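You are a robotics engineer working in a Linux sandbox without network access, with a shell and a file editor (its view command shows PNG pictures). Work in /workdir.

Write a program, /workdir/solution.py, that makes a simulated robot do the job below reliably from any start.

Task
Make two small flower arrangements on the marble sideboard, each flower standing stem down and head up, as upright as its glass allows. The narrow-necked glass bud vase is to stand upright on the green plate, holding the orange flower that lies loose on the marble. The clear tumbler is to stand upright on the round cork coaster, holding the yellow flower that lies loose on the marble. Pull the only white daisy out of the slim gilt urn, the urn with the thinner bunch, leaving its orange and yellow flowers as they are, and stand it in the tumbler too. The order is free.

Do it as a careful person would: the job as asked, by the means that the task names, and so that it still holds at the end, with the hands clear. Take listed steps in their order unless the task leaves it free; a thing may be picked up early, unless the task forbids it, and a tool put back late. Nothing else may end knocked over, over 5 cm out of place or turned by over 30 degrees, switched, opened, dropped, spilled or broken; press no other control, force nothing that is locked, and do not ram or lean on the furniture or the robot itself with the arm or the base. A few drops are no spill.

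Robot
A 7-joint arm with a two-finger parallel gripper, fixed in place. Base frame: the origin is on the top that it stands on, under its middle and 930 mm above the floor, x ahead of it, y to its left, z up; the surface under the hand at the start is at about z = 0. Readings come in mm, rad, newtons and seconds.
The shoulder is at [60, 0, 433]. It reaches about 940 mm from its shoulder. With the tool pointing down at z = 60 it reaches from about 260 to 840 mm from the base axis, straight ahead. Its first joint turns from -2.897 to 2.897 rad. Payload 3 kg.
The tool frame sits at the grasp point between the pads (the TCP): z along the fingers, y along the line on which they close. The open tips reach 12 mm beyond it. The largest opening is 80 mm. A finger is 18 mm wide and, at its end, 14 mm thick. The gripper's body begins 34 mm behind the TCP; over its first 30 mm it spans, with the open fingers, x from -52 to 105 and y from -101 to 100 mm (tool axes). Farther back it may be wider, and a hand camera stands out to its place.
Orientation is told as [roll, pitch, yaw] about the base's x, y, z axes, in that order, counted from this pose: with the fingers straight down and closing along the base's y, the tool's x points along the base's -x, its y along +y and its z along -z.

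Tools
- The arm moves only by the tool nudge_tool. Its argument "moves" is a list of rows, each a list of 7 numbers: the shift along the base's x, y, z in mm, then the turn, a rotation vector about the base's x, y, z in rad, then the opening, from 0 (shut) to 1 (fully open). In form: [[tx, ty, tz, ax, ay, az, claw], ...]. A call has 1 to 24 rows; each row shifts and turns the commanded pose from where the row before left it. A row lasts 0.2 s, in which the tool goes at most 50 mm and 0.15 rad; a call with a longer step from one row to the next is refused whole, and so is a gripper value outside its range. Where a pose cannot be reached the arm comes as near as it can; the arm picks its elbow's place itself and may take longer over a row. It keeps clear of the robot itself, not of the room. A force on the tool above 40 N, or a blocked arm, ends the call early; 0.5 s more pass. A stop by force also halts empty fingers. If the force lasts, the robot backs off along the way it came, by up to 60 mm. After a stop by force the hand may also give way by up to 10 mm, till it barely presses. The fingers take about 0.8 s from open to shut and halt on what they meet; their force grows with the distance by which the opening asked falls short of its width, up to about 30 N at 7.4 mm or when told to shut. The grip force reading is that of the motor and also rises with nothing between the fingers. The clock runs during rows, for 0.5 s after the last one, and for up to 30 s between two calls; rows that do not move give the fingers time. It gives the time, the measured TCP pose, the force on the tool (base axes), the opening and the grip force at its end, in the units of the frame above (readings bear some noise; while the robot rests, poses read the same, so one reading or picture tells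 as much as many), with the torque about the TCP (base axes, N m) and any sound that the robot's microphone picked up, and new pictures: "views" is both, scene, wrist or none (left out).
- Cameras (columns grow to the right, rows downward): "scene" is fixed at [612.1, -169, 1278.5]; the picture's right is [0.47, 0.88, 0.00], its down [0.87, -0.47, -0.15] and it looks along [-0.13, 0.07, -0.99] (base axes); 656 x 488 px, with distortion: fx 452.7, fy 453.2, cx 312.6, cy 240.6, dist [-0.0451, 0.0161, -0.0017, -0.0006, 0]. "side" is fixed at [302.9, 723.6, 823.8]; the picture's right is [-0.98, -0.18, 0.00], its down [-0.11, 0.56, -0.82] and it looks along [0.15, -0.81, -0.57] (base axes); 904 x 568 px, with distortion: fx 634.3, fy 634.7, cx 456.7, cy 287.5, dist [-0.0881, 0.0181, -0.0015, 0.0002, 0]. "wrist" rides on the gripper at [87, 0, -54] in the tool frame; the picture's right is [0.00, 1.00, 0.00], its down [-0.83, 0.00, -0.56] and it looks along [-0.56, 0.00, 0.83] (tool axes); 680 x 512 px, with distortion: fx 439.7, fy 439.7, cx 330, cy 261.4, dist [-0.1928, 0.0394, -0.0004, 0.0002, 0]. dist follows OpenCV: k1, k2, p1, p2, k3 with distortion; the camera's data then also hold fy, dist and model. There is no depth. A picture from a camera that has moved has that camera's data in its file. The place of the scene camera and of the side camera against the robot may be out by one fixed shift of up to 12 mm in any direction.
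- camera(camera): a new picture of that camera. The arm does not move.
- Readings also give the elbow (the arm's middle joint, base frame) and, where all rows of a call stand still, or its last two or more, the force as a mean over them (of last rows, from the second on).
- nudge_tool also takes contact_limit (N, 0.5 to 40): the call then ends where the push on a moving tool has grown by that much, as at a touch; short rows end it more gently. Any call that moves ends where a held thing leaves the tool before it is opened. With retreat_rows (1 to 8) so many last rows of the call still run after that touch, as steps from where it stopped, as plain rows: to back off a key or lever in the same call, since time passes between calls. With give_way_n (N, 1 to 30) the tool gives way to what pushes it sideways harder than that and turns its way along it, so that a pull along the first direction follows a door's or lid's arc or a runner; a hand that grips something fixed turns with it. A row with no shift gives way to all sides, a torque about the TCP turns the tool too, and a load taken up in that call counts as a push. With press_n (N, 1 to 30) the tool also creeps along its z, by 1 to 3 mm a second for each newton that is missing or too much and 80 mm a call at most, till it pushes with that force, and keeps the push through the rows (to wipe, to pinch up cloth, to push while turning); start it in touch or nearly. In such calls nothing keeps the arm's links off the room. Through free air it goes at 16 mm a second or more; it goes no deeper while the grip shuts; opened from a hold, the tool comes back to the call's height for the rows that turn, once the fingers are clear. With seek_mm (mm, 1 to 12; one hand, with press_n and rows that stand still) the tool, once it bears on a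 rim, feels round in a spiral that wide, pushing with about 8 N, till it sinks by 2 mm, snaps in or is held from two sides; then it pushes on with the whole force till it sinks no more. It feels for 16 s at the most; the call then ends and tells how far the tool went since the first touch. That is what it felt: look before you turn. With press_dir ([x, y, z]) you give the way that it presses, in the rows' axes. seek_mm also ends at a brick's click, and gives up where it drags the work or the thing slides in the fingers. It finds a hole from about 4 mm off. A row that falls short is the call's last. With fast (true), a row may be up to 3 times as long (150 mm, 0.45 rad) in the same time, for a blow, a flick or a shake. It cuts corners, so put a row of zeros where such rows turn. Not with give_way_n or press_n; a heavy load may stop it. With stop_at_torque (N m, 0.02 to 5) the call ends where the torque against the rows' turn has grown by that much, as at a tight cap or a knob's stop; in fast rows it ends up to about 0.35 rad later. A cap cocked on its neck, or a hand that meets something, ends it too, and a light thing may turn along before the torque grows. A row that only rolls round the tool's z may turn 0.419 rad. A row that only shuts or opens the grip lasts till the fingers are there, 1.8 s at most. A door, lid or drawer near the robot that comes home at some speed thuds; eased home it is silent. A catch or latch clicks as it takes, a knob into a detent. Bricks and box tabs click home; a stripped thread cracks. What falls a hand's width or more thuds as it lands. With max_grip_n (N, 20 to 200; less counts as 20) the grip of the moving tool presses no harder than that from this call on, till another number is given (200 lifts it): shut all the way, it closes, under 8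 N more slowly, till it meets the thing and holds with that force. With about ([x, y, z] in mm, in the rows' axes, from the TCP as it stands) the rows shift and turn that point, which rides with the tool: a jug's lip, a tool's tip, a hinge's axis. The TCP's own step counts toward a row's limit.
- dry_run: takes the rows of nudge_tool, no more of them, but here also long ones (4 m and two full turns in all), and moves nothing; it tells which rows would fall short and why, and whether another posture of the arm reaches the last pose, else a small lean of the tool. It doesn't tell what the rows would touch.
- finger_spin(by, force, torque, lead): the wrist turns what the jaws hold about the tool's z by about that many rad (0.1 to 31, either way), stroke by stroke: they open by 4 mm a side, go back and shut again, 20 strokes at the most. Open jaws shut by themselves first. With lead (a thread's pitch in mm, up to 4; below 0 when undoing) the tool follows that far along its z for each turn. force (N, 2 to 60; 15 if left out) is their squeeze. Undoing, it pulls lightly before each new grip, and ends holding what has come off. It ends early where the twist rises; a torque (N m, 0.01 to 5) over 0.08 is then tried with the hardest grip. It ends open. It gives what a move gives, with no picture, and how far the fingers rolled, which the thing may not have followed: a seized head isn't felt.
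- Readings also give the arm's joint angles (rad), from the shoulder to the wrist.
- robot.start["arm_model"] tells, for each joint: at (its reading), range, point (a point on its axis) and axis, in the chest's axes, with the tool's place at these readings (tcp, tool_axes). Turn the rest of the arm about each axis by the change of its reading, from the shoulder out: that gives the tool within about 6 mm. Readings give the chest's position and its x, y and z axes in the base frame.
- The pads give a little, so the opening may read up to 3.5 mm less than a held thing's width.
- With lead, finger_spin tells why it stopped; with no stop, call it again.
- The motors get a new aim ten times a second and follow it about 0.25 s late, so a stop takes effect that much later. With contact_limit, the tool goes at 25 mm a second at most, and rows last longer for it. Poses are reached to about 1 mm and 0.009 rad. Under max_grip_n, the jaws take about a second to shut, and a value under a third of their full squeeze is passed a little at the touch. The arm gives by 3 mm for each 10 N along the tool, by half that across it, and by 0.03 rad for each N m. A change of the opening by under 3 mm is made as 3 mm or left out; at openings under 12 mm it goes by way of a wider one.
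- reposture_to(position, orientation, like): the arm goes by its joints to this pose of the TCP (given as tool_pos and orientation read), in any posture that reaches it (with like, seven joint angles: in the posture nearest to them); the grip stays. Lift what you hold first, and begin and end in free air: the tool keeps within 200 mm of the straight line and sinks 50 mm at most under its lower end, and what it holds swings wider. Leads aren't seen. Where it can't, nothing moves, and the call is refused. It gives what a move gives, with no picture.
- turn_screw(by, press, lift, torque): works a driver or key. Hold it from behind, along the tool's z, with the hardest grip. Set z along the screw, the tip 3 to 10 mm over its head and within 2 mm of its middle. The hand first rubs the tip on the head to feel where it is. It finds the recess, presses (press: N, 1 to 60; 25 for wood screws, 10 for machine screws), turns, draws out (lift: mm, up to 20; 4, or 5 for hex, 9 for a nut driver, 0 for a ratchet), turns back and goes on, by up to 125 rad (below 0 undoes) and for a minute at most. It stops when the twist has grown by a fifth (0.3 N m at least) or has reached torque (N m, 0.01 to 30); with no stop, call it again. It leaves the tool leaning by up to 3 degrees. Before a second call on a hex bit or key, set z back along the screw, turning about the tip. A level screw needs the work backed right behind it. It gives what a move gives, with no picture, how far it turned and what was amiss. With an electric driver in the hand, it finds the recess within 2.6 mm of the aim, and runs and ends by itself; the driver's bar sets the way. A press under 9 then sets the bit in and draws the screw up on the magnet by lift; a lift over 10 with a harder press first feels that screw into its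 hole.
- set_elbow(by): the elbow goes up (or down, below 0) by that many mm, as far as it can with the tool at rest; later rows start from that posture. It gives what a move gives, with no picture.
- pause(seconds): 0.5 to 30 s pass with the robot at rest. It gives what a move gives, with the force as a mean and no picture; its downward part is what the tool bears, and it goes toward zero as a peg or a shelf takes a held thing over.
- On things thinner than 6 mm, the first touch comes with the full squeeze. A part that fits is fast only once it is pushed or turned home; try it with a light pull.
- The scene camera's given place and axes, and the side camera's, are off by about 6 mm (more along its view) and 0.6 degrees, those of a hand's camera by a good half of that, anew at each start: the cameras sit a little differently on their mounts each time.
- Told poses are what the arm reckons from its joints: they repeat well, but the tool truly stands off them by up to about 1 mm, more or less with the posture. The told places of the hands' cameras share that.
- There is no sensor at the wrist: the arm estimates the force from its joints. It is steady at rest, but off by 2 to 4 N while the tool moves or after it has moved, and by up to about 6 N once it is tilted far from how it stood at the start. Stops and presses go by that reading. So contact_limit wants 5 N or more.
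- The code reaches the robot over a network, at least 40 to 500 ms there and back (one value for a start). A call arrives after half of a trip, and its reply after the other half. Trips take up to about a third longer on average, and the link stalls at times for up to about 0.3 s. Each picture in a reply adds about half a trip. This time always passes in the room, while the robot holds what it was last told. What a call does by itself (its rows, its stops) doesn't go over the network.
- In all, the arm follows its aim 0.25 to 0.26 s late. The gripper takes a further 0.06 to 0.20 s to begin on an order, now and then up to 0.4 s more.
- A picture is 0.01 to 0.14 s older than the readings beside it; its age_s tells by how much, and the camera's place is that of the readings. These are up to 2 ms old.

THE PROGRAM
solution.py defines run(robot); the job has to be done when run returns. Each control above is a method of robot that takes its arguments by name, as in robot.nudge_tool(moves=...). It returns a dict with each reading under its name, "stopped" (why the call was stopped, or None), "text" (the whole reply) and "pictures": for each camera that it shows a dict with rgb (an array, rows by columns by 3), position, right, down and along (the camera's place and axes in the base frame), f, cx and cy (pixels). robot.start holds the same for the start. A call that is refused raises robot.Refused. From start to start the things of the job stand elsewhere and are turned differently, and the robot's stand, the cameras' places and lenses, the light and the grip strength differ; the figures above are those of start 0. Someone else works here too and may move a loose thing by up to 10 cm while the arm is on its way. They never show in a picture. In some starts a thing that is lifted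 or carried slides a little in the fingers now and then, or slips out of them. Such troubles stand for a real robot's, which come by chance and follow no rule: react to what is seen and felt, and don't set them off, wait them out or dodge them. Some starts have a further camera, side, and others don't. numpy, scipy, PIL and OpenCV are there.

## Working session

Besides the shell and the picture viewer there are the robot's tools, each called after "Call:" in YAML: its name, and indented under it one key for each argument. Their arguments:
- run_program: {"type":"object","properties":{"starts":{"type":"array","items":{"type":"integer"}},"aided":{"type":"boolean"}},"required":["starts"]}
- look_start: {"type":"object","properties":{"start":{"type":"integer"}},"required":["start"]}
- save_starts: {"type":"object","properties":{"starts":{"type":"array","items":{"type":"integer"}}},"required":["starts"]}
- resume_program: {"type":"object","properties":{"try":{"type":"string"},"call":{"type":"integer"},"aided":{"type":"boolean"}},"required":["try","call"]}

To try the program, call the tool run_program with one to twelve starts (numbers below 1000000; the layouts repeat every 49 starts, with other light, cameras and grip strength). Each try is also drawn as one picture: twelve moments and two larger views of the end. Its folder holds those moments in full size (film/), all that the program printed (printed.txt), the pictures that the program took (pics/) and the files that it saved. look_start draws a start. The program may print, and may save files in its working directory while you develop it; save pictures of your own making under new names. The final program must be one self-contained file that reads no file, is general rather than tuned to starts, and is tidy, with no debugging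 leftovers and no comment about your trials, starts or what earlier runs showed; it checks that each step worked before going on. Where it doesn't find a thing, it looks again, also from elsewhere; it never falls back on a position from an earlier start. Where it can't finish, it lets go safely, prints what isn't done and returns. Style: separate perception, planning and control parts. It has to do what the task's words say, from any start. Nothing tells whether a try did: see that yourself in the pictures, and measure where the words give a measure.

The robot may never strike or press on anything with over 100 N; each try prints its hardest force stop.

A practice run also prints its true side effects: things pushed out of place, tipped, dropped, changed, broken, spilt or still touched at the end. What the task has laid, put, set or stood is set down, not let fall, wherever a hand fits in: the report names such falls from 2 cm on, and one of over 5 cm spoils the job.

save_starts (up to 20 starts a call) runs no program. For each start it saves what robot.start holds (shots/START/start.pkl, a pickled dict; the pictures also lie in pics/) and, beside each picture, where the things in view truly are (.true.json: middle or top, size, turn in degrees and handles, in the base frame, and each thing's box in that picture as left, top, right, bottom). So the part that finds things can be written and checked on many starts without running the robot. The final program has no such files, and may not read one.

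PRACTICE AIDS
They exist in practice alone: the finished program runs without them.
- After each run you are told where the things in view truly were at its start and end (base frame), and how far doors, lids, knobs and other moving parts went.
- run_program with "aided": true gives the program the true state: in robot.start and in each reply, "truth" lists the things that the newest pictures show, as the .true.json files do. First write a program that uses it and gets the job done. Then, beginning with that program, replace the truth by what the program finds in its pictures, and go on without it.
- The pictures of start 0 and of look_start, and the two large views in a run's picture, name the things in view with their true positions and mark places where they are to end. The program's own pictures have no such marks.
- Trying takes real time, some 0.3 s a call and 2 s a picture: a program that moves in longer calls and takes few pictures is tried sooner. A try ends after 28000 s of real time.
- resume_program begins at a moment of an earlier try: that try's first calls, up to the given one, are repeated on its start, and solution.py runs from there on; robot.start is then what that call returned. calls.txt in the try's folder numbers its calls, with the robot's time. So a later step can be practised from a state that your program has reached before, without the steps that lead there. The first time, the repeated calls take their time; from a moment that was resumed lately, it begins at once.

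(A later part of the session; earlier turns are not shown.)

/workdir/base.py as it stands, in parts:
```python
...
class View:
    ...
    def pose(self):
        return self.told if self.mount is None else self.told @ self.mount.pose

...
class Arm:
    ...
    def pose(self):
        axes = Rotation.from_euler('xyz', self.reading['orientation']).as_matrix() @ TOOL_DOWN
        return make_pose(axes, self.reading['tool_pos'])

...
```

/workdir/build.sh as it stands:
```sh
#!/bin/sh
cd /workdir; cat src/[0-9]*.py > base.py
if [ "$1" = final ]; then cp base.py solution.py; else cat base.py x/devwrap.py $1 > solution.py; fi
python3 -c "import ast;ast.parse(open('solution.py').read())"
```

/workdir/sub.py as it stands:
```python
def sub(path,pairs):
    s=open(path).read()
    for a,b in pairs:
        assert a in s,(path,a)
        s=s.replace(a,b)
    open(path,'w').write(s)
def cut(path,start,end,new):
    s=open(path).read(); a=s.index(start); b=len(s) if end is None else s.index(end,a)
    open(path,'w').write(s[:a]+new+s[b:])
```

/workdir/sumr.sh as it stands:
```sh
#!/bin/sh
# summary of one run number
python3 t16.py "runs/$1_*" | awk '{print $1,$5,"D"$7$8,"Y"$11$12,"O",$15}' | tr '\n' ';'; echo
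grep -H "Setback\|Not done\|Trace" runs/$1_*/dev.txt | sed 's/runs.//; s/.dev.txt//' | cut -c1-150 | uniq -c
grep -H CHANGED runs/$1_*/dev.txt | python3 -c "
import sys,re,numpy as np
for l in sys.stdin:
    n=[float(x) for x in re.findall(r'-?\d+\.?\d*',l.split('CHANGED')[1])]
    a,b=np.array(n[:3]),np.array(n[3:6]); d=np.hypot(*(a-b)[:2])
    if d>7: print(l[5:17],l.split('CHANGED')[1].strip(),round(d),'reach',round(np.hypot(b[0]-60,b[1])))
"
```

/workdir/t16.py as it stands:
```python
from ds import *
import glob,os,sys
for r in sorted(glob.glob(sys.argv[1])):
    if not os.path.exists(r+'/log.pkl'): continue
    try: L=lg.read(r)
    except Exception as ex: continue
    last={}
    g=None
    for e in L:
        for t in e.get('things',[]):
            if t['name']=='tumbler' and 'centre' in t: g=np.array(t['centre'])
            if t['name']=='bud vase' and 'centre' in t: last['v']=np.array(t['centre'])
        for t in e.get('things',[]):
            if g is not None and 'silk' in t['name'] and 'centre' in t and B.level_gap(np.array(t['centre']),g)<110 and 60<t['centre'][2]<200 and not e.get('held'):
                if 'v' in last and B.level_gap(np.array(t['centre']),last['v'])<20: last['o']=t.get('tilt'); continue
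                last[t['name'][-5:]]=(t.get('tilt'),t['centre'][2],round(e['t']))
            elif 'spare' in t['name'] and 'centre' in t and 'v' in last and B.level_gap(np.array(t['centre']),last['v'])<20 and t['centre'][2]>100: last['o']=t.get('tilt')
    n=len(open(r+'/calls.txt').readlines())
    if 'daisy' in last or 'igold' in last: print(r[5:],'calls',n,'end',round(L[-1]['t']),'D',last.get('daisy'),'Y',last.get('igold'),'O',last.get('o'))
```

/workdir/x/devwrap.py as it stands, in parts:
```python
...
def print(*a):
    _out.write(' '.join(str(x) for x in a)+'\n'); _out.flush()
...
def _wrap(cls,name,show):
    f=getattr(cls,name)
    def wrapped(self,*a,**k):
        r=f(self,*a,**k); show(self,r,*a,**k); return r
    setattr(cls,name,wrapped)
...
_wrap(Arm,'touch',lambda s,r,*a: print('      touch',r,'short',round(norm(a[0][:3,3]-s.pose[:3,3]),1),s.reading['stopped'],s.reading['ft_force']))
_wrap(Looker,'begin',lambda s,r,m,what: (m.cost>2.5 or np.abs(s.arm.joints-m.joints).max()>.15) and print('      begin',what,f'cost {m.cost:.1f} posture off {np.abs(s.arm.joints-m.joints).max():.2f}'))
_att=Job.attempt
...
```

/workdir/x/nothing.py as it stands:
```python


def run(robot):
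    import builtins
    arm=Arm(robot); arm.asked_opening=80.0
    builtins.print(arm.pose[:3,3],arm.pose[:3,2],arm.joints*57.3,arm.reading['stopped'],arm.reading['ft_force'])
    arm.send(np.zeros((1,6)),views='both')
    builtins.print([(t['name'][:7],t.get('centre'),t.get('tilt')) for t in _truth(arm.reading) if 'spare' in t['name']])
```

Call:
run_program:
  starts: [142,143,144,145]
  aided: true

```text
start 142: the program ran to its end; ended at 458 s after 255 calls; force stops 0; side effects: none; picture: runs/060_start142/film.png
truly, at the start (base frame, mm): spare silk marigold middle [328.0, -351.0, 13.0], turned 135.0 degrees; bud vase top [211.0, -520.0, 12.0], turned -10.0 degrees; bud vase middle [211.0, -520.0, 75.0], turned -10.0 degrees; side plate top [473.0, -453.0, 6.0], turned -14.0 degrees; tumbler middle [586.0, -651.0, 46.0], turned 145.0 degrees; coaster top [329.0, -665.0, 6.0], turned 123.0 degrees; silk daisy middle [3.0, -335.0, 319.0], turned 135.0 degrees; tumbler top [586.0, -651.0, 12.0], turned 145.0 degrees; spare silk marigold middle [243.0, -266.0, 13.0], turned 135.0 degrees; silk marigold middle [92.0, -364.0, 289.0], turned 135.0 degrees; silk marigold middle [51.0, -303.0, 278.0], turned 135.0 degrees; silk marigold middle [83.0, -402.0, 288.0], turned 135.0 degrees; silk marigold middle [69.0, -322.0, 251.0], turned 135.0 degrees
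truly, at the end (base frame, mm): spare silk marigold middle [474.0, -452.0, 133.0], turned -44.0 degrees; bud vase top [474.0, -455.0, 18.0], turned -9.0 degrees; bud vase middle [474.0, -455.0, 81.0], turned -9.0 degrees; side plate top [473.0, -453.0, 6.0], turned -14.0 degrees; tumbler middle [330.0, -663.0, 52.0], turned 120.0 degrees; coaster top [329.0, -665.0, 6.0], turned 123.0 degrees; silk daisy middle [256.0, -643.0, 103.0], turned -148.0 degrees; tumbler top [330.0, -663.0, 18.0], turned 120.0 degrees; spare silk marigold middle [328.0, -627.0, 132.0], turned -3.0 degrees; silk marigold middle [92.0, -364.0, 289.0], turned 135.0 degrees; silk marigold middle [51.0, -303.0, 278.0], turned 135.0 degrees; silk marigold middle [83.0, -402.0, 288.0], turned 135.0 degrees; silk marigold middle [-26.0, -303.0, 287.0], turned 135.0 degrees; silk marigold middle [69.0, -322.0, 251.0], turned 135.0 degrees; silk marigold middle [43.0, -456.0, 282.0], turned 135.0 degrees
truly, parts that move: crystal drop turns from -50 (shut) to 50 (open) degrees: 0 at the start, 0 to 0 on the way, 0 at the end

start 143: the program ran to its end; ended at 670 s after 324 calls; force stops 1, the hardest at 40 N; side effects: none; picture: runs/060_start143/film.png
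truly, at the start (base frame, mm): spare silk marigold middle [480.0, -16.0, 13.0], turned 180.0 degrees; bud vase top [497.0, -192.0, 12.0], turned 118.0 degrees; bud vase middle [497.0, -192.0, 75.0], turned 118.0 degrees; side plate top [833.0, 71.0, 6.0], turned -93.0 degrees; tumbler middle [895.0, -219.0, 46.0], turned -48.0 degrees; coaster top [664.0, -183.0, 6.0], turned 90.0 degrees; silk daisy middle [238.0, -235.0, 319.0], turned -180.0 degrees; tumbler top [895.0, -219.0, 12.0], turned -48.0 degrees; spare silk marigold middle [360.0, -16.0, 13.0], turned 180.0 degrees; silk marigold middle [323.0, -192.0, 289.0], turned -180.0 degrees; silk marigold middle [343.0, -226.0, 288.0], turned 180.0 degrees; silk marigold middle [250.0, -178.0, 278.0], turned 180.0 degrees; silk marigold middle [276.0, -180.0, 251.0], turned 180.0 degrees; silk marigold middle [350.0, -216.0, 251.0], turned 180.0 degrees; silk marigold middle [353.0, -293.0, 282.0], turned -180.0 degrees
truly, at the end (base frame, mm): spare silk marigold middle [837.0, 69.0, 133.0], turned 142.0 degrees; bud vase top [834.0, 70.0, 18.0], turned 165.0 degrees; bud vase middle [834.0, 70.0, 81.0], turned 165.0 degrees; side plate top [833.0, 71.0, 6.0], turned -93.0 degrees; tumbler middle [966.0, -263.0, 46.0], turned -47.0 degrees; coaster top [664.0, -183.0, 6.0], turned 90.0 degrees; silk daisy middle [238.0, -235.0, 319.0], turned -180.0 degrees; tumbler top [966.0, -263.0, 12.0], turned -47.0 degrees; spare silk marigold middle [360.0, -16.0, 13.0], turned 180.0 degrees; silk marigold middle [323.0, -192.0, 289.0], turned -180.0 degrees; silk marigold middle [250.0, -178.0, 278.0], turned 180.0 degrees; silk marigold middle [343.0, -226.0, 288.0], turned 180.0 degrees; silk marigold middle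 [195.0, -233.0, 287.0], turned -180.0 degrees; silk marigold middle [276.0, -180.0, 251.0], turned 180.0 degrees; silk marigold middle [353.0, -293.0, 282.0], turned -180.0 degrees
truly, parts that move: drawer key turns from 0 (shut) to 90 (open) degrees: -0 at the start, -0 to -0 on the way, -0 at the end; silver drawer slides from 0 (shut) to 400 (open) mm: 0 at the start, 0 to 0 on the way, 0 at the end; silver drawer ring turns from 0 (shut) to 120 (open) degrees: 0 at the start, 0 to 0 on the way, 0 at the end

start 144: the program ran to its end; ended at 533 s after 265 calls; force stops 0; side effects: none; picture: runs/060_start144/film.png
truly, at the start (base frame, mm): spare silk marigold middle [328.0, -351.0, 13.0], turned 135.0 degrees; bud vase top [188.0, -519.0, 12.0], turned 40.0 degrees; bud vase middle [188.0, -519.0, 75.0], turned 40.0 degrees; side plate top [519.0, -450.0, 6.0], turned -48.0 degrees; tumbler middle [510.0, -726.0, 46.0], turned 178.0 degrees; coaster top [354.0, -612.0, 6.0], turned -129.0 degrees; silk daisy middle [3.0, -335.0, 319.0], turned 135.0 degrees; tumbler top [510.0, -726.0, 12.0], turned 178.0 degrees; spare silk marigold middle [243.0, -266.0, 13.0], turned 135.0 degrees; silk marigold middle [92.0, -364.0, 289.0], turned 135.0 degrees; silk marigold middle [83.0, -402.0, 288.0], turned 135.0 degrees; silk marigold middle [51.0, -303.0, 278.0], turned 135.0 degrees; silk marigold middle [69.0, -322.0, 251.0], turned 135.0 degrees; silk marigold middle [95.0, -401.0, 251.0], turned 135.0 degrees; silk marigold middle [43.0, -456.0, 282.0], turned 135.0 degrees; silk marigold middle [28.0, -287.0, 252.0], turned 134.0 degrees
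truly, at the end (base frame, mm): spare silk marigold middle [517.0, -449.0, 133.0], turned -36.0 degrees; bud vase top [517.0, -451.0, 18.0], turned 38.0 degrees; bud vase middle [517.0, -451.0, 81.0], turned 38.0 degrees; side plate top [519.0, -450.0, 6.0], turned -48.0 degrees; tumbler middle [353.0, -612.0, 52.0], turned 153.0 degrees; coaster top [354.0, -612.0, 6.0], turned -129.0 degrees; silk daisy middle [285.0, -648.0, 103.0], turned -104.0 degrees; tumbler top [353.0, -612.0, 18.0], turned 153.0 degrees; spare silk marigold middle [351.0, -576.0, 132.0], turned 0.0 degrees; silk marigold middle [92.0, -364.0, 289.0], turned 135.0 degrees; silk marigold middle [51.0, -303.0, 278.0], turned 135.0 degrees; silk marigold middle [83.0, -402.0, 288.0], turned 135.0 degrees; silk marigold middle [-26.0, -303.0, 287.0], turned 135.0 degrees; silk marigold middle [69.0, -322.0, 251.0], turned 135.0 degrees; silk marigold middle [43.0, -456.0, 282.0], turned 135.0 degrees
truly, parts that move: silver drawer slides from 0 (shut) to 400 (open) mm: 0 at the start, 0 to 0 on the way, 0 at the end; drawer key turns from 0 (shut) to 90 (open) degrees: -0 at the start, -0 to -0 on the way, -0 at the end; silver drawer ring turns from 0 (shut) to 120 (open) degrees: 0 at the start, 0 to 0 on the way, 0 at the end

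start 145: the program ran to its end; ended at 512 s after 262 calls; force stops 0; side effects: none; picture: runs/060_start145/film.png
truly, at the start (base frame, mm): spare silk marigold middle [350.0, 328.0, 13.0], turned -135.0 degrees; bud vase top [492.0, 205.0, 12.0], turned -118.0 degrees; bud vase middle [492.0, 205.0, 75.0], turned -118.0 degrees; side plate top [605.0, 635.0, 6.0], turned 152.0 degrees; tumbler middle [781.0, 482.0, 46.0], turned -111.0 degrees; coaster top [509.0, 352.0, 6.0], turned 146.0 degrees; silk daisy middle [335.0, 3.0, 319.0], turned -135.0 degrees; tumbler top [781.0, 482.0, 12.0], turned -111.0 degrees; spare silk marigold middle [266.0, 243.0, 13.0], turned -135.0 degrees; silk marigold middle [469.0, -1.0, 285.0], turned -135.0 degrees; silk marigold middle [449.0, -56.0, 288.0], turned -135.0 degrees; silk marigold middle [456.0, 43.0, 282.0], turned -135.0 degrees; silk marigold middle [390.0, -82.0, 283.0], turned -135.0 degrees; silk marigold middle [402.0, 83.0, 288.0], turned -135.0 degrees; silk marigold middle [474.0, -22.0, 250.0], turned -135.0 degrees; silk marigold middle [472.0, 21.0, 254.0], turned -135.0 degrees
truly, at the end (base frame, mm): spare silk marigold middle [609.0, 635.0, 133.0], turned 92.0 degrees; bud vase top [607.0, 635.0, 18.0], turned 163.0 degrees; bud vase middle [607.0, 635.0, 81.0], turned 163.0 degrees; side plate top [605.0, 635.0, 6.0], turned 152.0 degrees; tumbler middle [507.0, 351.0, 52.0], turned -137.0 degrees; coaster top [509.0, 352.0, 6.0], turned 146.0 degrees; silk daisy middle [560.0, 295.0, 104.0], turned 0.0 degrees; tumbler top [507.0, 351.0, 18.0], turned -137.0 degrees; spare silk marigold middle [471.0, 351.0, 132.0], turned 90.0 degrees; silk marigold middle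 [364.0, 93.0, 289.0], turned -135.0 degrees; silk marigold middle [303.0, 51.0, 278.0], turned -135.0 degrees; silk marigold middle [402.0, 83.0, 288.0], turned -135.0 degrees; silk marigold middle [303.0, -26.0, 287.0], turned -135.0 degrees; silk marigold middle [322.0, 69.0, 251.0], turned -135.0 degrees; silk marigold middle [456.0, 43.0, 282.0], turned -135.0 degrees
truly, parts that move: crystal drop turns from -50 (shut) to 50 (open) degrees: 0 at the start, 0 to 0 on the way, 0 at the end; silver drawer slides from 0 (shut) to 400 (open) mm: 0 at the start, 0 to 0 on the way, 0 at the end; silver drawer ring turns from 0 (shut) to 120 (open) degrees: 0 at the start, 0 to 0 on the way, 0 at the end; drawer key turns from 0 (shut) to 90 (open) degrees: -0 at the start, -0 to -0 on the way, -0 at the end
```

```bash
cd /workdir && ./sumr.sh 060; grep -h "# rescue\|^lay_flower\|touch" runs/060_start14[245]/dev.txt | cut -c1-120; cut -c1-200 runs/060_start143/dev.txt | grep -v "^   \[" | head -120
```

```text
060_start142 453 D(39,103.0, Y(3,132.0, O 1;060_start144 525 D(39,103.0, Y(3,132.0, O 2;060_start145 503 D(39,104.0, Y(3,132.0, O 1;
      1 060_start143:Setback: the tumbler has moved.
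     19 060_start143:Setback: no way was found to take the tumbler.
      1 060_start143:Not done: the tumbler does not stand upright on the cork coaster; the white daisy does not stand upright in the tumbler; the yellow flowe
060_start143 tumbler [ 895. -219.   46.] -> [ 966. -263.   46.] 0 84 reach 943
      touch True short 13.4 stopped in row 18: the force on the tool changed by as much as was asked; the commanded pose
      touch True short 13.7 stopped in row 17: the force on the tool changed by as much as was asked; the commanded pose
# rescue [74.4 98.8] (1,) (0.0,)
lay_flower_down yellow flower t 193 cpu 13 mount [ 4.   2.7  4.9  0.2 -0.4 -0. ]
      touch False short 2.7 None [-1.0, -0.5, 3.5]
      touch True short 14.2 stopped in row 7: the force on the tool changed by as much as was asked; the commanded pose 
# rescue [ 98.8 123.2] (1,) (60.0,)
lay_flower_down orange flower t 342 cpu 21 mount [ 3.9  2.7  5.   0.2 -0.4 -0. ]
      touch True short 2.2 stopped in row 5: the force on the tool changed by as much as was asked; the commanded pose n
      touch True short 14.8 stopped in row 7: the force on the tool changed by as much as was asked; the commanded pose 
      touch True short 17.8 stopped in row 15: the force on the tool changed by as much as was asked; the commanded pose
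      touch True short 20.9 stopped in row 14: the force on the tool changed by as much as was asked; the commanded pose
# rescue [74.4 98.8] (-1,) (60.0,)
lay_flower_down yellow flower t 237 cpu 13 mount [ 2.  -0.4  4.6 -0.1  0.3  0. ]
      touch True short 2.8 stopped in row 6: the force on the tool changed by as much as was asked; the commanded pose n
      touch True short 12.3 stopped in row 8: the force on the tool changed by as much as was asked; the commanded pose 
# rescue [50.  74.4] (-1,) (0.0,)
lay_flower_down orange flower t 395 cpu 22 mount [ 2.1 -0.5  4.6 -0.1  0.3 -0. ]
      touch True short 2.5 stopped in row 6: the force on the tool changed by as much as was asked; the commanded pose n
      touch True short 12.9 stopped in row 8: the force on the tool changed by as much as was asked; the commanded pose 
      touch True short 14.4 stopped in row 16: the force on the tool changed by as much as was asked; the commanded pose
      touch True short 14.0 stopped in row 17: the force on the tool changed by as much as was asked; the commanded pose
# rescue [ 98.8 123.2] (1,) (0.0,)
lay_flower_down yellow flower t 222 cpu 16 mount [ 0.1 -3.7  0.1 -0.  -0.   0. ]
      touch True short 2.1 stopped in row 6: the force on the tool changed by as much as was asked; the commanded pose n
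      touch True short 12.5 stopped in row 9: the force on the tool changed by as much as was asked; the commanded pose 
# rescue [74.4 98.8] (1,) (0.0,)
lay_flower_down orange flower t 378 cpu 25 mount [ 0.1 -3.8 -0.1 -0.  -0.   0.1]
      touch False short 2.3 None [-0.5, -1.3, 3.6]
      touch True short 13.8 stopped in row 9: the force on the tool changed by as much as was asked; the commanded pose 
search  t 1 cpu 0 mount [0. 0. 0. 0. 0. 0.]
      spot green plate False [835.7  73.9   0. ] err [2.7 2.9]
      spot cork coaster True [ 667.1 -181.5    0. ] err [3.1 1.5]
      spot bud vase True [ 498.7 -192.7   -0. ] err [ 1.7 -0.7]
      spot tumbler False [ 896.5 -218.8    0. ] err [1.5 0.2]
      match white daisy slim urn 3 -0.06 0.69 tilt 0.9 tip [-15.1   6.2   0. ] true tilt 1 off [ 18.2 -24.  -20.5]
      match yellow flower tumbler 3 0.18 0.00 tilt 37.3 tip [32.  0.  0.] 
      match orange flower bud vase 3 0.13 0.00 tilt 13.6 tip [ 12.9 -21.4   0. ] 
      match orange flower None 3 0.70 0.58 tilt 84.8 tip [ 360.9 -129.8    2.5] true tilt 85 off [ 1.1  0.2 -0.2]
      match yellow flower None 3 0.72 0.53 tilt 84.8 tip [ 481.3 -128.9    2.5] true tilt 85 off [ 1.5  1.1 -0.2]
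pick_glass tumbler t 16 cpu 5 mount [-0.2  0.9 -0.1 -0.1 -0.  -0.1]
      spot cork coaster True [ 665.3 -185.     0. ] err [ 1.3 -2. ]
      spot tumbler True [ 896.  -221.8    0. ] err [ 1.  -2.8]
      spot tumbler True [ 894.9 -219.5    0. ] err [-0.1 -0.5]
      CHANGED tumbler [ 895. -219.   46.] -> [ 966. -263.   46.] 0
      spot tumbler True [ 965.6 -263.2   -0. ] err [-0.4 -0.2]
Setback: the tumbler has moved.
pick_glass tumbler t 51 cpu 6 mount [-2.6 -0.7  0.1 -0.2  0.  -0.1]
      spot cork coaster True [ 663.9 -183.3    0. ] err [-0.1 -0.3]
      spot tumbler True [ 965.6 -263.    -0. ] err [-0.4 -0. ]
      begin a place to look from cost 2.8 posture off 0.10
      spot tumbler True [ 965.3 -263.    -0. ] err [-0.7  0. ]
Setback: no way was found to take the tumbler.
pick_glass tumbler t 70 cpu 7 mount [-2.8 -0.6  0.5 -0.2  0.1 -0.1]
      spot cork coaster True [ 663.9 -183.3    0. ] err [-0.1 -0.3]
      spot tumbler True [ 965.3 -263.    -0. ] err [-0.7  0. ]
      begin a place to look from cost 2.8 posture off 0.09
      spot tumbler True [ 965.2 -263.    -0. ] err [-0.8 -0. ]
Setback: no way was found to take the tumbler.
pick_glass tumbler t 91 cpu 7 mount [-2.8 -0.6  0.6 -0.2  0.1 -0.1]
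      spot cork coaster True [ 663.8 -183.1    0. ] err [-0.2 -0.1]
      spot tumbler True [ 965.2 -263.1   -0. ] err [-0.8 -0.1]
      begin a place to look from cost 2.8 posture off 0.08
      spot tumbler True [ 965.2 -263.1   -0. ] err [-0.8 -0.1]
Setback: no way was found to take the tumbler.
pick_glass tumbler t 112 cpu 8 mount [-2.8 -0.6  0.7 -0.2  0.1 -0.1]
      spot cork coaster True [ 663.9 -183.2    0. ] err [-0.1 -0.2]
      spot tumbler True [ 965.2 -263.1   -0. ] err [-0.8 -0.1]
      begin a place to look from cost 2.8 posture off 0.10
      spot tumbler True [ 965.3 -263.1   -0. ] err [-0.7 -0.1]
Setback: no way was found to take the tumbler.
pick_glass bud vase t 133 cpu 8 mount [-2.8 -0.6  0.6 -0.2  0.1 -0.1]
      spot green plate True [833.   70.7   0. ] err [-0.  -0.3]
      spot bud vase True [ 496.9 -192.3   -0. ] err [-0.1 -0.3]
      spot bud vase True [ 496.9 -192.2   -0. ] err [-0.1 -0.2]
      spot bud vase True [ 497. -192.   -0.] err [ 0. -0.]
      spot bud vase True [ 497.1 -192.    -0. ] err [ 0.1 -0. ]
place_glass bud vase t 163 cpu 9 mount [-2.8 -0.8  1.1 -0.2  0.1 -0.1]
      true in hand [-30.9  -0.1  47.6] tilt 0
      lies_still True
      touch True short 12.8 stopped in row 18: the force on the tool changed by as much as was asked; the commanded pose now lies on the row's line, as far along as the tool got [-1.5, 0.6, -2.5]
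      spot bud vase True [833.5  70.5   6. ] err [-0.5  0.5]
pick_glass tumbler t 181 cpu 9 mount [-2.8 -0.8  1.1 -0.2  0.1 -0.1]
      spot cork coaster True [ 663.9 -183.1    0. ] err [-0.1 -0.1]
      spot tumbler True [ 965.3 -263.1   -0. ] err [-0.7 -0.1]
      begin a place to look from cost 2.8 posture off 0.12
      spot tumbler True [ 965.3 -263.    -0. ] err [-0.7 -0. ]
Setback: no way was found to take the tumbler.
pick_glass tumbler t 202 cpu 10 mount [-2.8 -0.8  1.2 -0.2  0.1 -0.1]
      spot cork coaster True [ 663.9 -183.1    0. ] err [-0.1 -0.1]
      spot tumbler True [ 965.2 -263.    -0. ] err [-0.8  0. ]
      begin a place to look from cost 2.8 posture off 0.08
      spot tumbler True [ 965.1 -263.1   -0. ] err [-0.9 -0.1]
Setback: no way was found to take the tumbler.
pick_glass tumbler t 223 cpu 10 mount [-2.9 -0.8  1.2 -0.2  0.1 -0.1]
      spot cork coaster True [ 663.9 -183.     0. ] err [-0.1 -0. ]
      spot tumbler True [ 965.1 -263.    -0. ] err [-0.9 -0. ]
      begin a place to look from cost 2.8 posture off 0.08
      spot tumbler True [ 965.2 -263.    -0. ] err [-0.8  0. ]
Setback: no way was found to take the tumbler.
pick_glass tumbler t 244 cpu 11 mount [-2.9 -0.8  1.2 -0.2  0.1 -0.1]
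      spot cork coaster True [ 664.  -183.2    0. ] err [ 0.  -0.2]
      spot tumbler True [ 965.4 -262.9   -0. ] err [-0.6  0.1]
      begin a place to look from cost 2.8 posture off 0.07
      spot tumbler True [ 965.4 -262.9   -0. ] err [-0.6  0.1]
Setback: no way was found to take the tumbler.
pick_glass tumbler t 265 cpu 12 mount [-2.9 -0.8  1.2 -0.2  0.1 -0.1]
      spot cork coaster True [ 664.  -183.1    0. ] err [-0.  -0.1]
      spot tumbler True [ 965.3 -263.    -0. ] err [-0.7 -0. ]
      begin a place to look from cost 2.8 posture off 0.11
      spot tumbler True [ 965.2 -263.    -0. ] err [-0.8 -0. ]
Setback: no way was found to take the tumbler.
inspect bud vase t 285 cpu 12 mount [-2.9 -0.8  1.2 -0.2  0.1 -0.1]
      spot bud vase True [833.6  70.4   6. ] err [-0.4  0.4]
      spot bud vase True [833.6  70.3   6. ] err [-0.4  0.3]
      spot green plate True [832.9  70.8   0. ] err [-0.1 -0.2]
      spot green plate True [832.9  70.8   0. ] err [-0.1 -0.2]
pick_flower orange flower t 302 cpu 13 mount [-2.9 -0.9  1.3 -0.2  0.1 -0.1]
      match orange flower None 2 0.92 0.78 tilt 84.8 tip [ 480.1 -130.7    2.5] true tilt 85 off [-0.  -0.6 -0.2]
# rescue [74.4 98.8] (1,) (0.0,)
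      begin take the orange flower cost 3.7 posture off 0.01
lay_flower_down orange flower t 334 cpu 14 mount [-2.9 -0.9  1.3 -0.2  0.1 -0.1]
      touch False short 1.7 None [-1.2, 0.9, 1.2]
pick_glass tumbler t 350 cpu 14 mount [-2.9 -0.9  1.3 -0.2  0.1 -0.1]
      spot cork coaster True [ 663.9 -183.3    0. ] err [-0.1 -0.3]
      spot tumbler True [ 965.3 -262.9   -0. ] err [-0.7  0.1]
      begin a place to look from cost 2.8 posture off 0.09
      spot tumbler True [ 965.3 -262.9   -0. ] err [-0.7  0.1]
Setback: no way was found to take the tumbler.
pick_glass tumbler t 367 cpu 15 mount [-2.9 -0.8  1.3 -0.2  0.1 -0.1]
      spot cork coaster True [ 664.  -183.3    0. ] err [-0.  -0.3]
      spot tumbler True [ 965.3 -262.9   -0. ] err [-0.7  0.1]
      begin a place to look from cost 2.8 posture off 0.06
      spot tumbler True [ 965.1 -263.    -0. ] err [-0.9 -0. ]
Setback: no way was found to take the tumbler.
pick_glass tumbler t 388 cpu 15 mount [-2.9 -0.8  1.3 -0.2  0.1 -0.1]
      spot cork coaster True [ 664.  -183.3    0. ] err [ 0.  -0.3]
      spot tumbler True [ 965.2 -262.9   -0. ] err [-0.8  0.1]
      begin a place to look from cost 2.8 posture off 0.10
      spot tumbler True [ 965.3 -263.    -0. ] err [-0.7 -0. ]
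Setback: no way was found to take the tumbler.
pick_glass tumbler t 408 cpu 16 mount [-2.9 -0.8  1.3 -0.2  0.1 -0.1]
      spot cork coaster True [ 664.  -183.1    0. ] err [ 0.  -0.1]
      spot tumbler True [ 965.3 -262.9   -0. ] err [-0.7  0.1]
      begin a place to look from cost 2.8 posture off 0.10
      spot tumbler True [ 965.2 -262.9   -0. ] err [-0.8  0.1]
Setback: no way was found to take the tumbler.
pick_glass tumbler t 429 cpu 16 mount [-2.9 -0.8  1.3 -0.2  0.1 -0.1]
      spot cork coaster True [ 664.  -183.1    0. ] err [ 0.  -0.1]
      spot tumbler True [ 965.3 -262.8   -0. ] err [-0.7  0.2]
```

View /workdir/runs/060_start143/film.png

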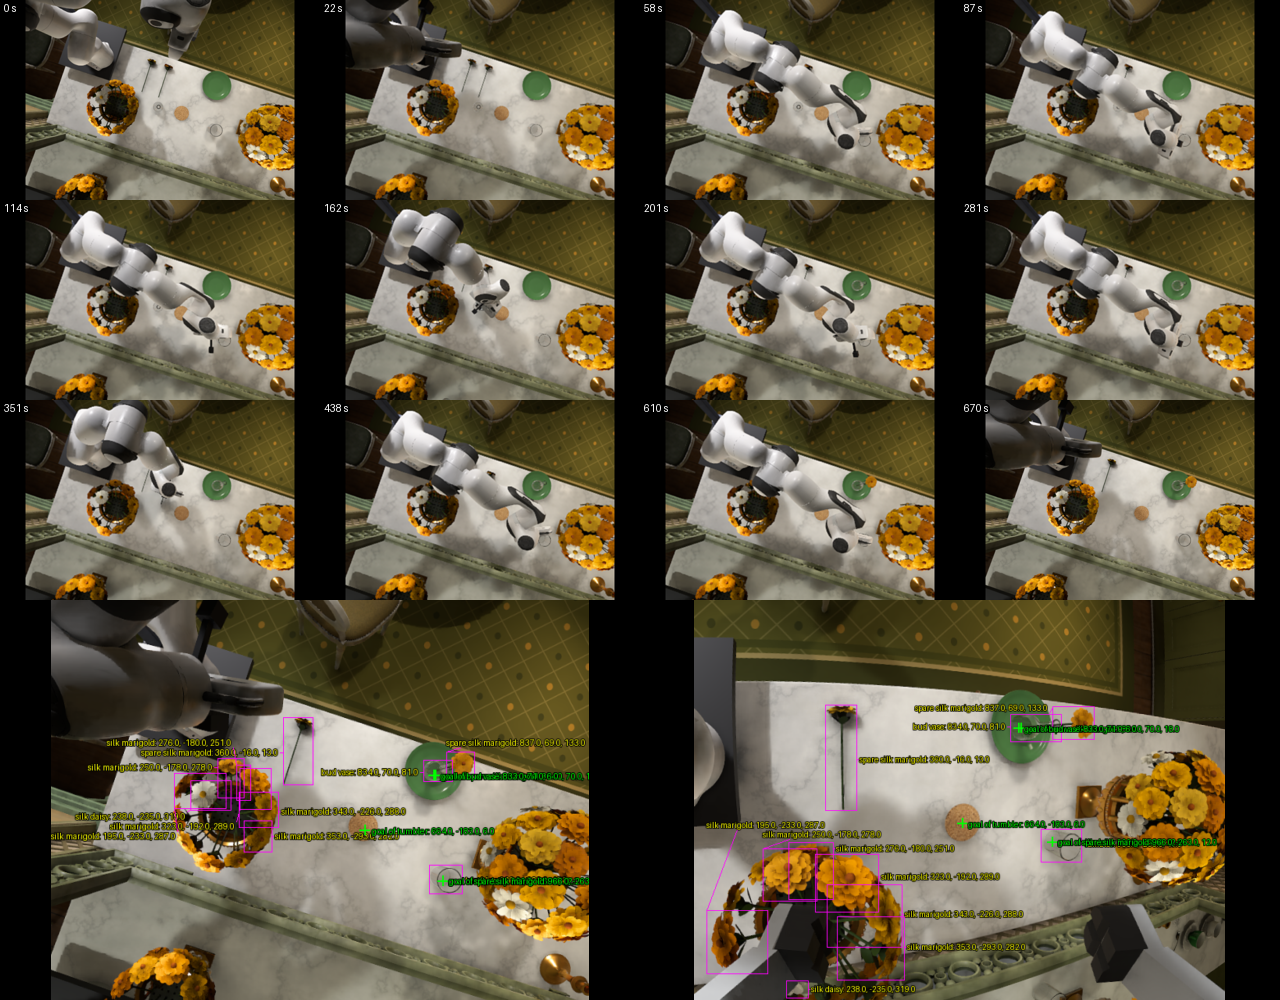

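```bash
cd /workdir && cut -c1-260 runs/060_start143/dev.txt | grep -v "spot\|look<locate\|place to look" | sed -n '28,120p'; grep -v "nudge_tool$\|reposture_to$" runs/060_start143/calls.txt | head; cat runs/060_start143/printed.txt | head
```

```text
      true in hand [-30.9  -0.1  47.6] tilt 0
      lies_still True
      touch True short 12.8 stopped in row 18: the force on the tool changed by as much as was asked; the commanded pose now lies on the row's line, as far along as the tool got [-1.5, 0.6, -2.5]
   [26 lower_glass<place_glass] t 181 open 64.1
pick_glass tumbler t 181 cpu 9 mount [-2.8 -0.8  1.1 -0.2  0.1 -0.1]
Setback: no way was found to take the tumbler.
pick_glass tumbler t 202 cpu 10 mount [-2.8 -0.8  1.2 -0.2  0.1 -0.1]
Setback: no way was found to take the tumbler.
pick_glass tumbler t 223 cpu 10 mount [-2.9 -0.8  1.2 -0.2  0.1 -0.1]
Setback: no way was found to take the tumbler.
pick_glass tumbler t 244 cpu 11 mount [-2.9 -0.8  1.2 -0.2  0.1 -0.1]
Setback: no way was found to take the tumbler.
pick_glass tumbler t 265 cpu 12 mount [-2.9 -0.8  1.2 -0.2  0.1 -0.1]
Setback: no way was found to take the tumbler.
inspect bud vase t 285 cpu 12 mount [-2.9 -0.8  1.2 -0.2  0.1 -0.1]
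pick_flower orange flower t 302 cpu 13 mount [-2.9 -0.9  1.3 -0.2  0.1 -0.1]
   [44 look<study] t 309 open 32.0
   [45 look<study] t 316 open 32.0
      match orange flower None 2 0.92 0.78 tilt 84.8 tip [ 480.1 -130.7    2.5] true tilt 85 off [-0.  -0.6 -0.2]
# rescue [74.4 98.8] (1,) (0.0,)
      begin take the orange flower cost 3.7 posture off 0.01
lay_flower_down orange flower t 334 cpu 14 mount [-2.9 -0.9  1.3 -0.2  0.1 -0.1]
      touch False short 1.7 None [-1.2, 0.9, 1.2]
pick_glass tumbler t 350 cpu 14 mount [-2.9 -0.9  1.3 -0.2  0.1 -0.1]
Setback: no way was found to take the tumbler.
pick_glass tumbler t 367 cpu 15 mount [-2.9 -0.8  1.3 -0.2  0.1 -0.1]
Setback: no way was found to take the tumbler.
pick_glass tumbler t 388 cpu 15 mount [-2.9 -0.8  1.3 -0.2  0.1 -0.1]
Setback: no way was found to take the tumbler.
pick_glass tumbler t 408 cpu 16 mount [-2.9 -0.8  1.3 -0.2  0.1 -0.1]
Setback: no way was found to take the tumbler.
pick_glass tumbler t 429 cpu 16 mount [-2.9 -0.8  1.3 -0.2  0.1 -0.1]
Setback: no way was found to take the tumbler.
inspect bud vase t 450 cpu 17 mount [-2.9 -0.8  1.3 -0.2  0.1 -0.1]
pick_flower orange flower t 464 cpu 17 mount [-2.9 -0.8  1.4 -0.2  0.1 -0.1]
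   [63 look<study] t 472 open 32.0
   [64 look<study] t 478 open 32.0
      match orange flower None 2 0.91 0.78 tilt 84.8 tip [ 511.1 -169.9    2.5] true tilt 85 off [ 0.1 -0.9 -0.2]
   [65 pick_flower] t 488 open 32.0
      shows_flower True
      match orange flower None 3 0.89 0.84 tilt 84.8 tip [ 511.1 -169.8    2.5] true tilt 85 off [ 0.1 -0.7 -0.2]
   [66 pick_flower] t 496 open 1.4
insert_flower orange flower t 500 cpu 19 mount [-2.9 -0.8  1.4 -0.2  0.1 -0.1]
   [67 follow_flower<approach_glass] t 501 open 1.4
      track [ 0.   0.1  0.1  0.  -2.2] 0.64 tilt 85.0 true tilt 85 off [ 0.5  0.1 -1.1]
   [69 follow_flower<approach_glass] t 506 open 1.4
      track [ 0.  -0.2 -0.1 -0.   0.6] 0.51 tilt 78.8 true tilt 79 off [-0.1 -0.3 -0.2]
   [70 follow_flower<approach_glass] t 513 open 1.4
      track [-0.  -0.1 -0.1 -0.  -0.1] 0.44 tilt 0.1 true tilt 0 off [-0.1  0.2  0.2]
   [71 follow_flower<steer] t 524 open 1.4
      track [-0.  -0.1 -0.1  0.  -0. ] 0.48 tilt 0.1 true tilt 0 off [ 0.  -0.6  0.3]
   [72 follow_flower<steer] t 527 open 1.4
      track [-0.  -0.1 -0.1 -0.  -0.1] 0.47 tilt 0.1 true tilt 0 off [ 0.3 -0.6 -0.6]
      touch True short 13.3 stopped in row 10: the force on the tool changed by as much as was asked; the commanded pose now lies on the row's line, as far along as the tool got [-4.2, 0.1, 1.9]
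   [73 follow_flower<seat_flower] t 533 open 1.4
      track [ 0.  -0.1 -0.1 -0.   0. ] 0.47 tilt 0.3 true tilt 0 off [ 0.  -0.3 -0.2]
pick_glass tumbler t 540 cpu 22 mount [-2.9 -0.8  1.4 -0.2  0.1 -0.1]
Setback: no way was found to take the tumbler.
pick_glass tumbler t 558 cpu 22 mount [-2.9 -0.8  1.4 -0.2  0.1 -0.1]
Setback: no way was found to take the tumbler.
pick_glass tumbler t 579 cpu 23 mount [-2.9 -0.8  1.3 -0.2  0.1 -0.1]
Setback: no way was found to take the tumbler.
pick_glass tumbler t 600 cpu 24 mount [-2.9 -0.8  1.3 -0.2  0.1 -0.1]
Setback: no way was found to take the tumbler.
pick_glass tumbler t 620 cpu 24 mount [-2.9 -0.8  1.3 -0.2  0.1 -0.1]
Setback: no way was found to take the tumbler.
inspect bud vase t 641 cpu 25 mount [-2.9 -0.8  1.3 -0.2  0.1 -0.1]
      match orange flower bud vase 2 0.84 0.92 tilt 2.3 tip [-1.2 -0.4  0. ] true tilt 2 off [-0.4 -0.  -0.6]
go_to_lookout  t 659 cpu 26 mount [-2.9 -0.8  1.4 -0.2  0.1 -0.1]
Not done: the tumbler does not stand upright on the cork coaster; the white daisy does not stand upright in the tumbler; the yellow flower does not stand upright in the tumbler.
END t 670.0
```

```bash
cd /workdir && awk '$2>316 && $2<358' runs/060_start143/calls.txt | tr '\n' ';'; head -3 runs/060_start143/calls.txt; python3 - <<'E'
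from sub import sub
sub('x/devwrap.py',[("_wrap(Looker,'begin'","_wrap(Arm,'send',lambda s,r,*a,**k: r and 'as much as was asked' not in r and print('      STOP',s.reading['time_s'],r,s.pose[:3,3],s.reading['ft_force']))\n_wrap(Arm,'hop',lambda s,r,*a,**k: r and print('      STOP hop',s.reading['time_s'],r))\n_wrap(Looker,'begin'")])
E
./build.sh x/nothing.py
```

```text
158 319.5 s reposture_to;159 320.7 s reposture_to;160 323.9 s reposture_to;161 325.1 s reposture_to;162 329.0 s nudge_tool;163 330.9 s nudge_tool;164 332.9 s nudge_tool;165 334.4 s nudge_tool;166 335.9 s reposture_to;167 337.1 s reposture_to;168 342.7 s nudge_tool;169 344.8 s nudge_tool;170 346.1 s nudge_tool;171 349.8 s nudge_tool;172 351.4 s nudge_tool;173 353.1 s reposture_to;174 354.2 s nudge_tool;175 356.2 s reposture_to;1 0.9 s nudge_tool
2 3.2 s nudge_tool
3 5.3 s reposture_to
```

Call:
resume_program:
  try: "060_start143"
  call: 169
  aided: true

```text
start 143: the program ran to its end; ended at 347 s after 1 calls; force stops 0; side effects: none; picture: runs/061_start143/film.png
truly, at the start (base frame, mm): spare silk marigold middle [480.0, -16.0, 13.0], turned 180.0 degrees; bud vase top [497.0, -192.0, 12.0], turned 118.0 degrees; bud vase middle [497.0, -192.0, 75.0], turned 118.0 degrees; side plate top [833.0, 71.0, 6.0], turned -93.0 degrees; tumbler middle [895.0, -219.0, 46.0], turned -48.0 degrees; coaster top [664.0, -183.0, 6.0], turned 90.0 degrees; silk daisy middle [238.0, -235.0, 319.0], turned -180.0 degrees; tumbler top [895.0, -219.0, 12.0], turned -48.0 degrees; spare silk marigold middle [360.0, -16.0, 13.0], turned 180.0 degrees; silk marigold middle [323.0, -192.0, 289.0], turned -180.0 degrees; silk marigold middle [343.0, -226.0, 288.0], turned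 180.0 degrees; silk marigold middle [250.0, -178.0, 278.0], turned 180.0 degrees; silk marigold middle [276.0, -180.0, 251.0], turned 180.0 degrees; silk marigold middle [350.0, -216.0, 251.0], turned 180.0 degrees; silk marigold middle [353.0, -293.0, 282.0], turned -180.0 degrees
truly, at the end (base frame, mm): spare silk marigold middle [511.0, -55.0, 13.0], turned 180.0 degrees; bud vase top [834.0, 70.0, 18.0], turned 165.0 degrees; bud vase middle [834.0, 70.0, 81.0], turned 165.0 degrees; side plate top [833.0, 71.0, 6.0], turned -93.0 degrees; tumbler middle [966.0, -263.0, 46.0], turned -47.0 degrees; coaster top [664.0, -183.0, 6.0], turned 90.0 degrees; silk daisy middle [238.0, -235.0, 319.0], turned -180.0 degrees; tumbler top [966.0, -263.0, 12.0], turned -47.0 degrees; spare silk marigold middle [360.0, -16.0, 13.0], turned 180.0 degrees; coaster middle [664.0, -183.0, 3.0], turned 90.0 degrees; silver drawer ring middle [465.0, 148.0, -97.0], turned to 0.0 degrees (shut 0.0, open 120.0); silver drawer middle [750.0, -74.0, -116.0], slid to 0.0 (shut 0.0, open 400.0); drawer key middle [740.0, 134.0, -88.0], turned to -0.0 degrees (shut 0.0, open 90.0); silk marigold middle [350.0, -216.0, 251.0], turned 180.0 degrees; slim gilt urn middle [272.0, -265.0, 134.0], turned 180.0 degrees; side plate middle [833.0, 71.0, 10.0], turned -93.0 degrees
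truly, parts that move: drawer key turns from 0 (shut) to 90 (open) degrees: -0 at the start, -0 to -0 on the way, -0 at the end; silver drawer slides from 0 (shut) to 400 (open) mm: 0 at the start, 0 to 0 on the way, 0 at the end; silver drawer ring turns from 0 (shut) to 120 (open) degrees: 0 at the start, 0 to 0 on the way, 0 at the end
[510.9 -71.4  13.1] [ 0.   0.1 -1. ] [ -2.4  44.5  -0.7 130.4  49.2   8.   38.4] None [-1.2, 0.9, 1.2]
[('spare s', [511.0, -55.0, 13.0], 85), ('spare s', [360.0, -16.0, 13.0], 85)]
```

Call:
resume_program:
  try: "060_start143"
  call: 170
  aided: true

```text
start 143: the program ran to its end; ended at 348 s after 1 calls; force stops 1, the hardest at 40 N; side effects: none; picture: runs/062_start143/film.png
truly, at the start (base frame, mm): spare silk marigold middle [480.0, -16.0, 13.0], turned 180.0 degrees; bud vase top [497.0, -192.0, 12.0], turned 118.0 degrees; bud vase middle [497.0, -192.0, 75.0], turned 118.0 degrees; side plate top [833.0, 71.0, 6.0], turned -93.0 degrees; tumbler middle [895.0, -219.0, 46.0], turned -48.0 degrees; coaster top [664.0, -183.0, 6.0], turned 90.0 degrees; silk daisy middle [238.0, -235.0, 319.0], turned -180.0 degrees; tumbler top [895.0, -219.0, 12.0], turned -48.0 degrees; spare silk marigold middle [360.0, -16.0, 13.0], turned 180.0 degrees; silk marigold middle [323.0, -192.0, 289.0], turned -180.0 degrees; silk marigold middle [343.0, -226.0, 288.0], turned 180.0 degrees; silk marigold middle [250.0, -178.0, 278.0], turned 180.0 degrees; silk marigold middle [276.0, -180.0, 251.0], turned 180.0 degrees; silk marigold middle [350.0, -216.0, 251.0], turned 180.0 degrees; silk marigold middle [353.0, -293.0, 282.0], turned -180.0 degrees
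truly, at the end (base frame, mm): spare silk marigold middle [511.0, -55.0, 13.0], turned 180.0 degrees; bud vase top [834.0, 70.0, 18.0], turned 165.0 degrees; bud vase middle [834.0, 70.0, 81.0], turned 165.0 degrees; side plate top [833.0, 71.0, 6.0], turned -93.0 degrees; tumbler middle [966.0, -263.0, 46.0], turned -47.0 degrees; coaster top [664.0, -183.0, 6.0], turned 90.0 degrees; silk daisy middle [238.0, -235.0, 319.0], turned -180.0 degrees; tumbler top [966.0, -263.0, 12.0], turned -47.0 degrees; spare silk marigold middle [360.0, -16.0, 13.0], turned 180.0 degrees; coaster middle [664.0, -183.0, 3.0], turned 90.0 degrees; silver drawer ring middle [465.0, 148.0, -97.0], turned to 0.0 degrees (shut 0.0, open 120.0); silver drawer middle [750.0, -74.0, -116.0], slid to 0.0 (shut 0.0, open 400.0); drawer key middle [740.0, 134.0, -88.0], turned to -0.0 degrees (shut 0.0, open 90.0); silk marigold middle [350.0, -216.0, 251.0], turned 180.0 degrees; slim gilt urn middle [272.0, -265.0, 134.0], turned 180.0 degrees; side plate middle [833.0, 71.0, 10.0], turned -93.0 degrees
truly, parts that move: silver drawer ring turns from 0 (shut) to 120 (open) degrees: 0 at the start, 0 to 0 on the way, 0 at the end; silver drawer slides from 0 (shut) to 400 (open) mm: 0 at the start, 0 to 0 on the way, 0 at the end; drawer key turns from 0 (shut) to 90 (open) degrees: -0 at the start, -0 to -0 on the way, -0 at the end
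[511.3 -71.   12.8] [ 0.   0.1 -1. ] [ -1.6  44.6  -1.3 130.4  49.    7.7  39. ] stopped in row 1: the force on the tool passed its limit at 40 N (the readings are from after the stop); the commanded pose is now the measured one [-0.9, 1.2, 4.4]
[('spare s', [511.0, -55.0, 13.0], 85), ('spare s', [360.0, -16.0, 13.0], 85)]
```

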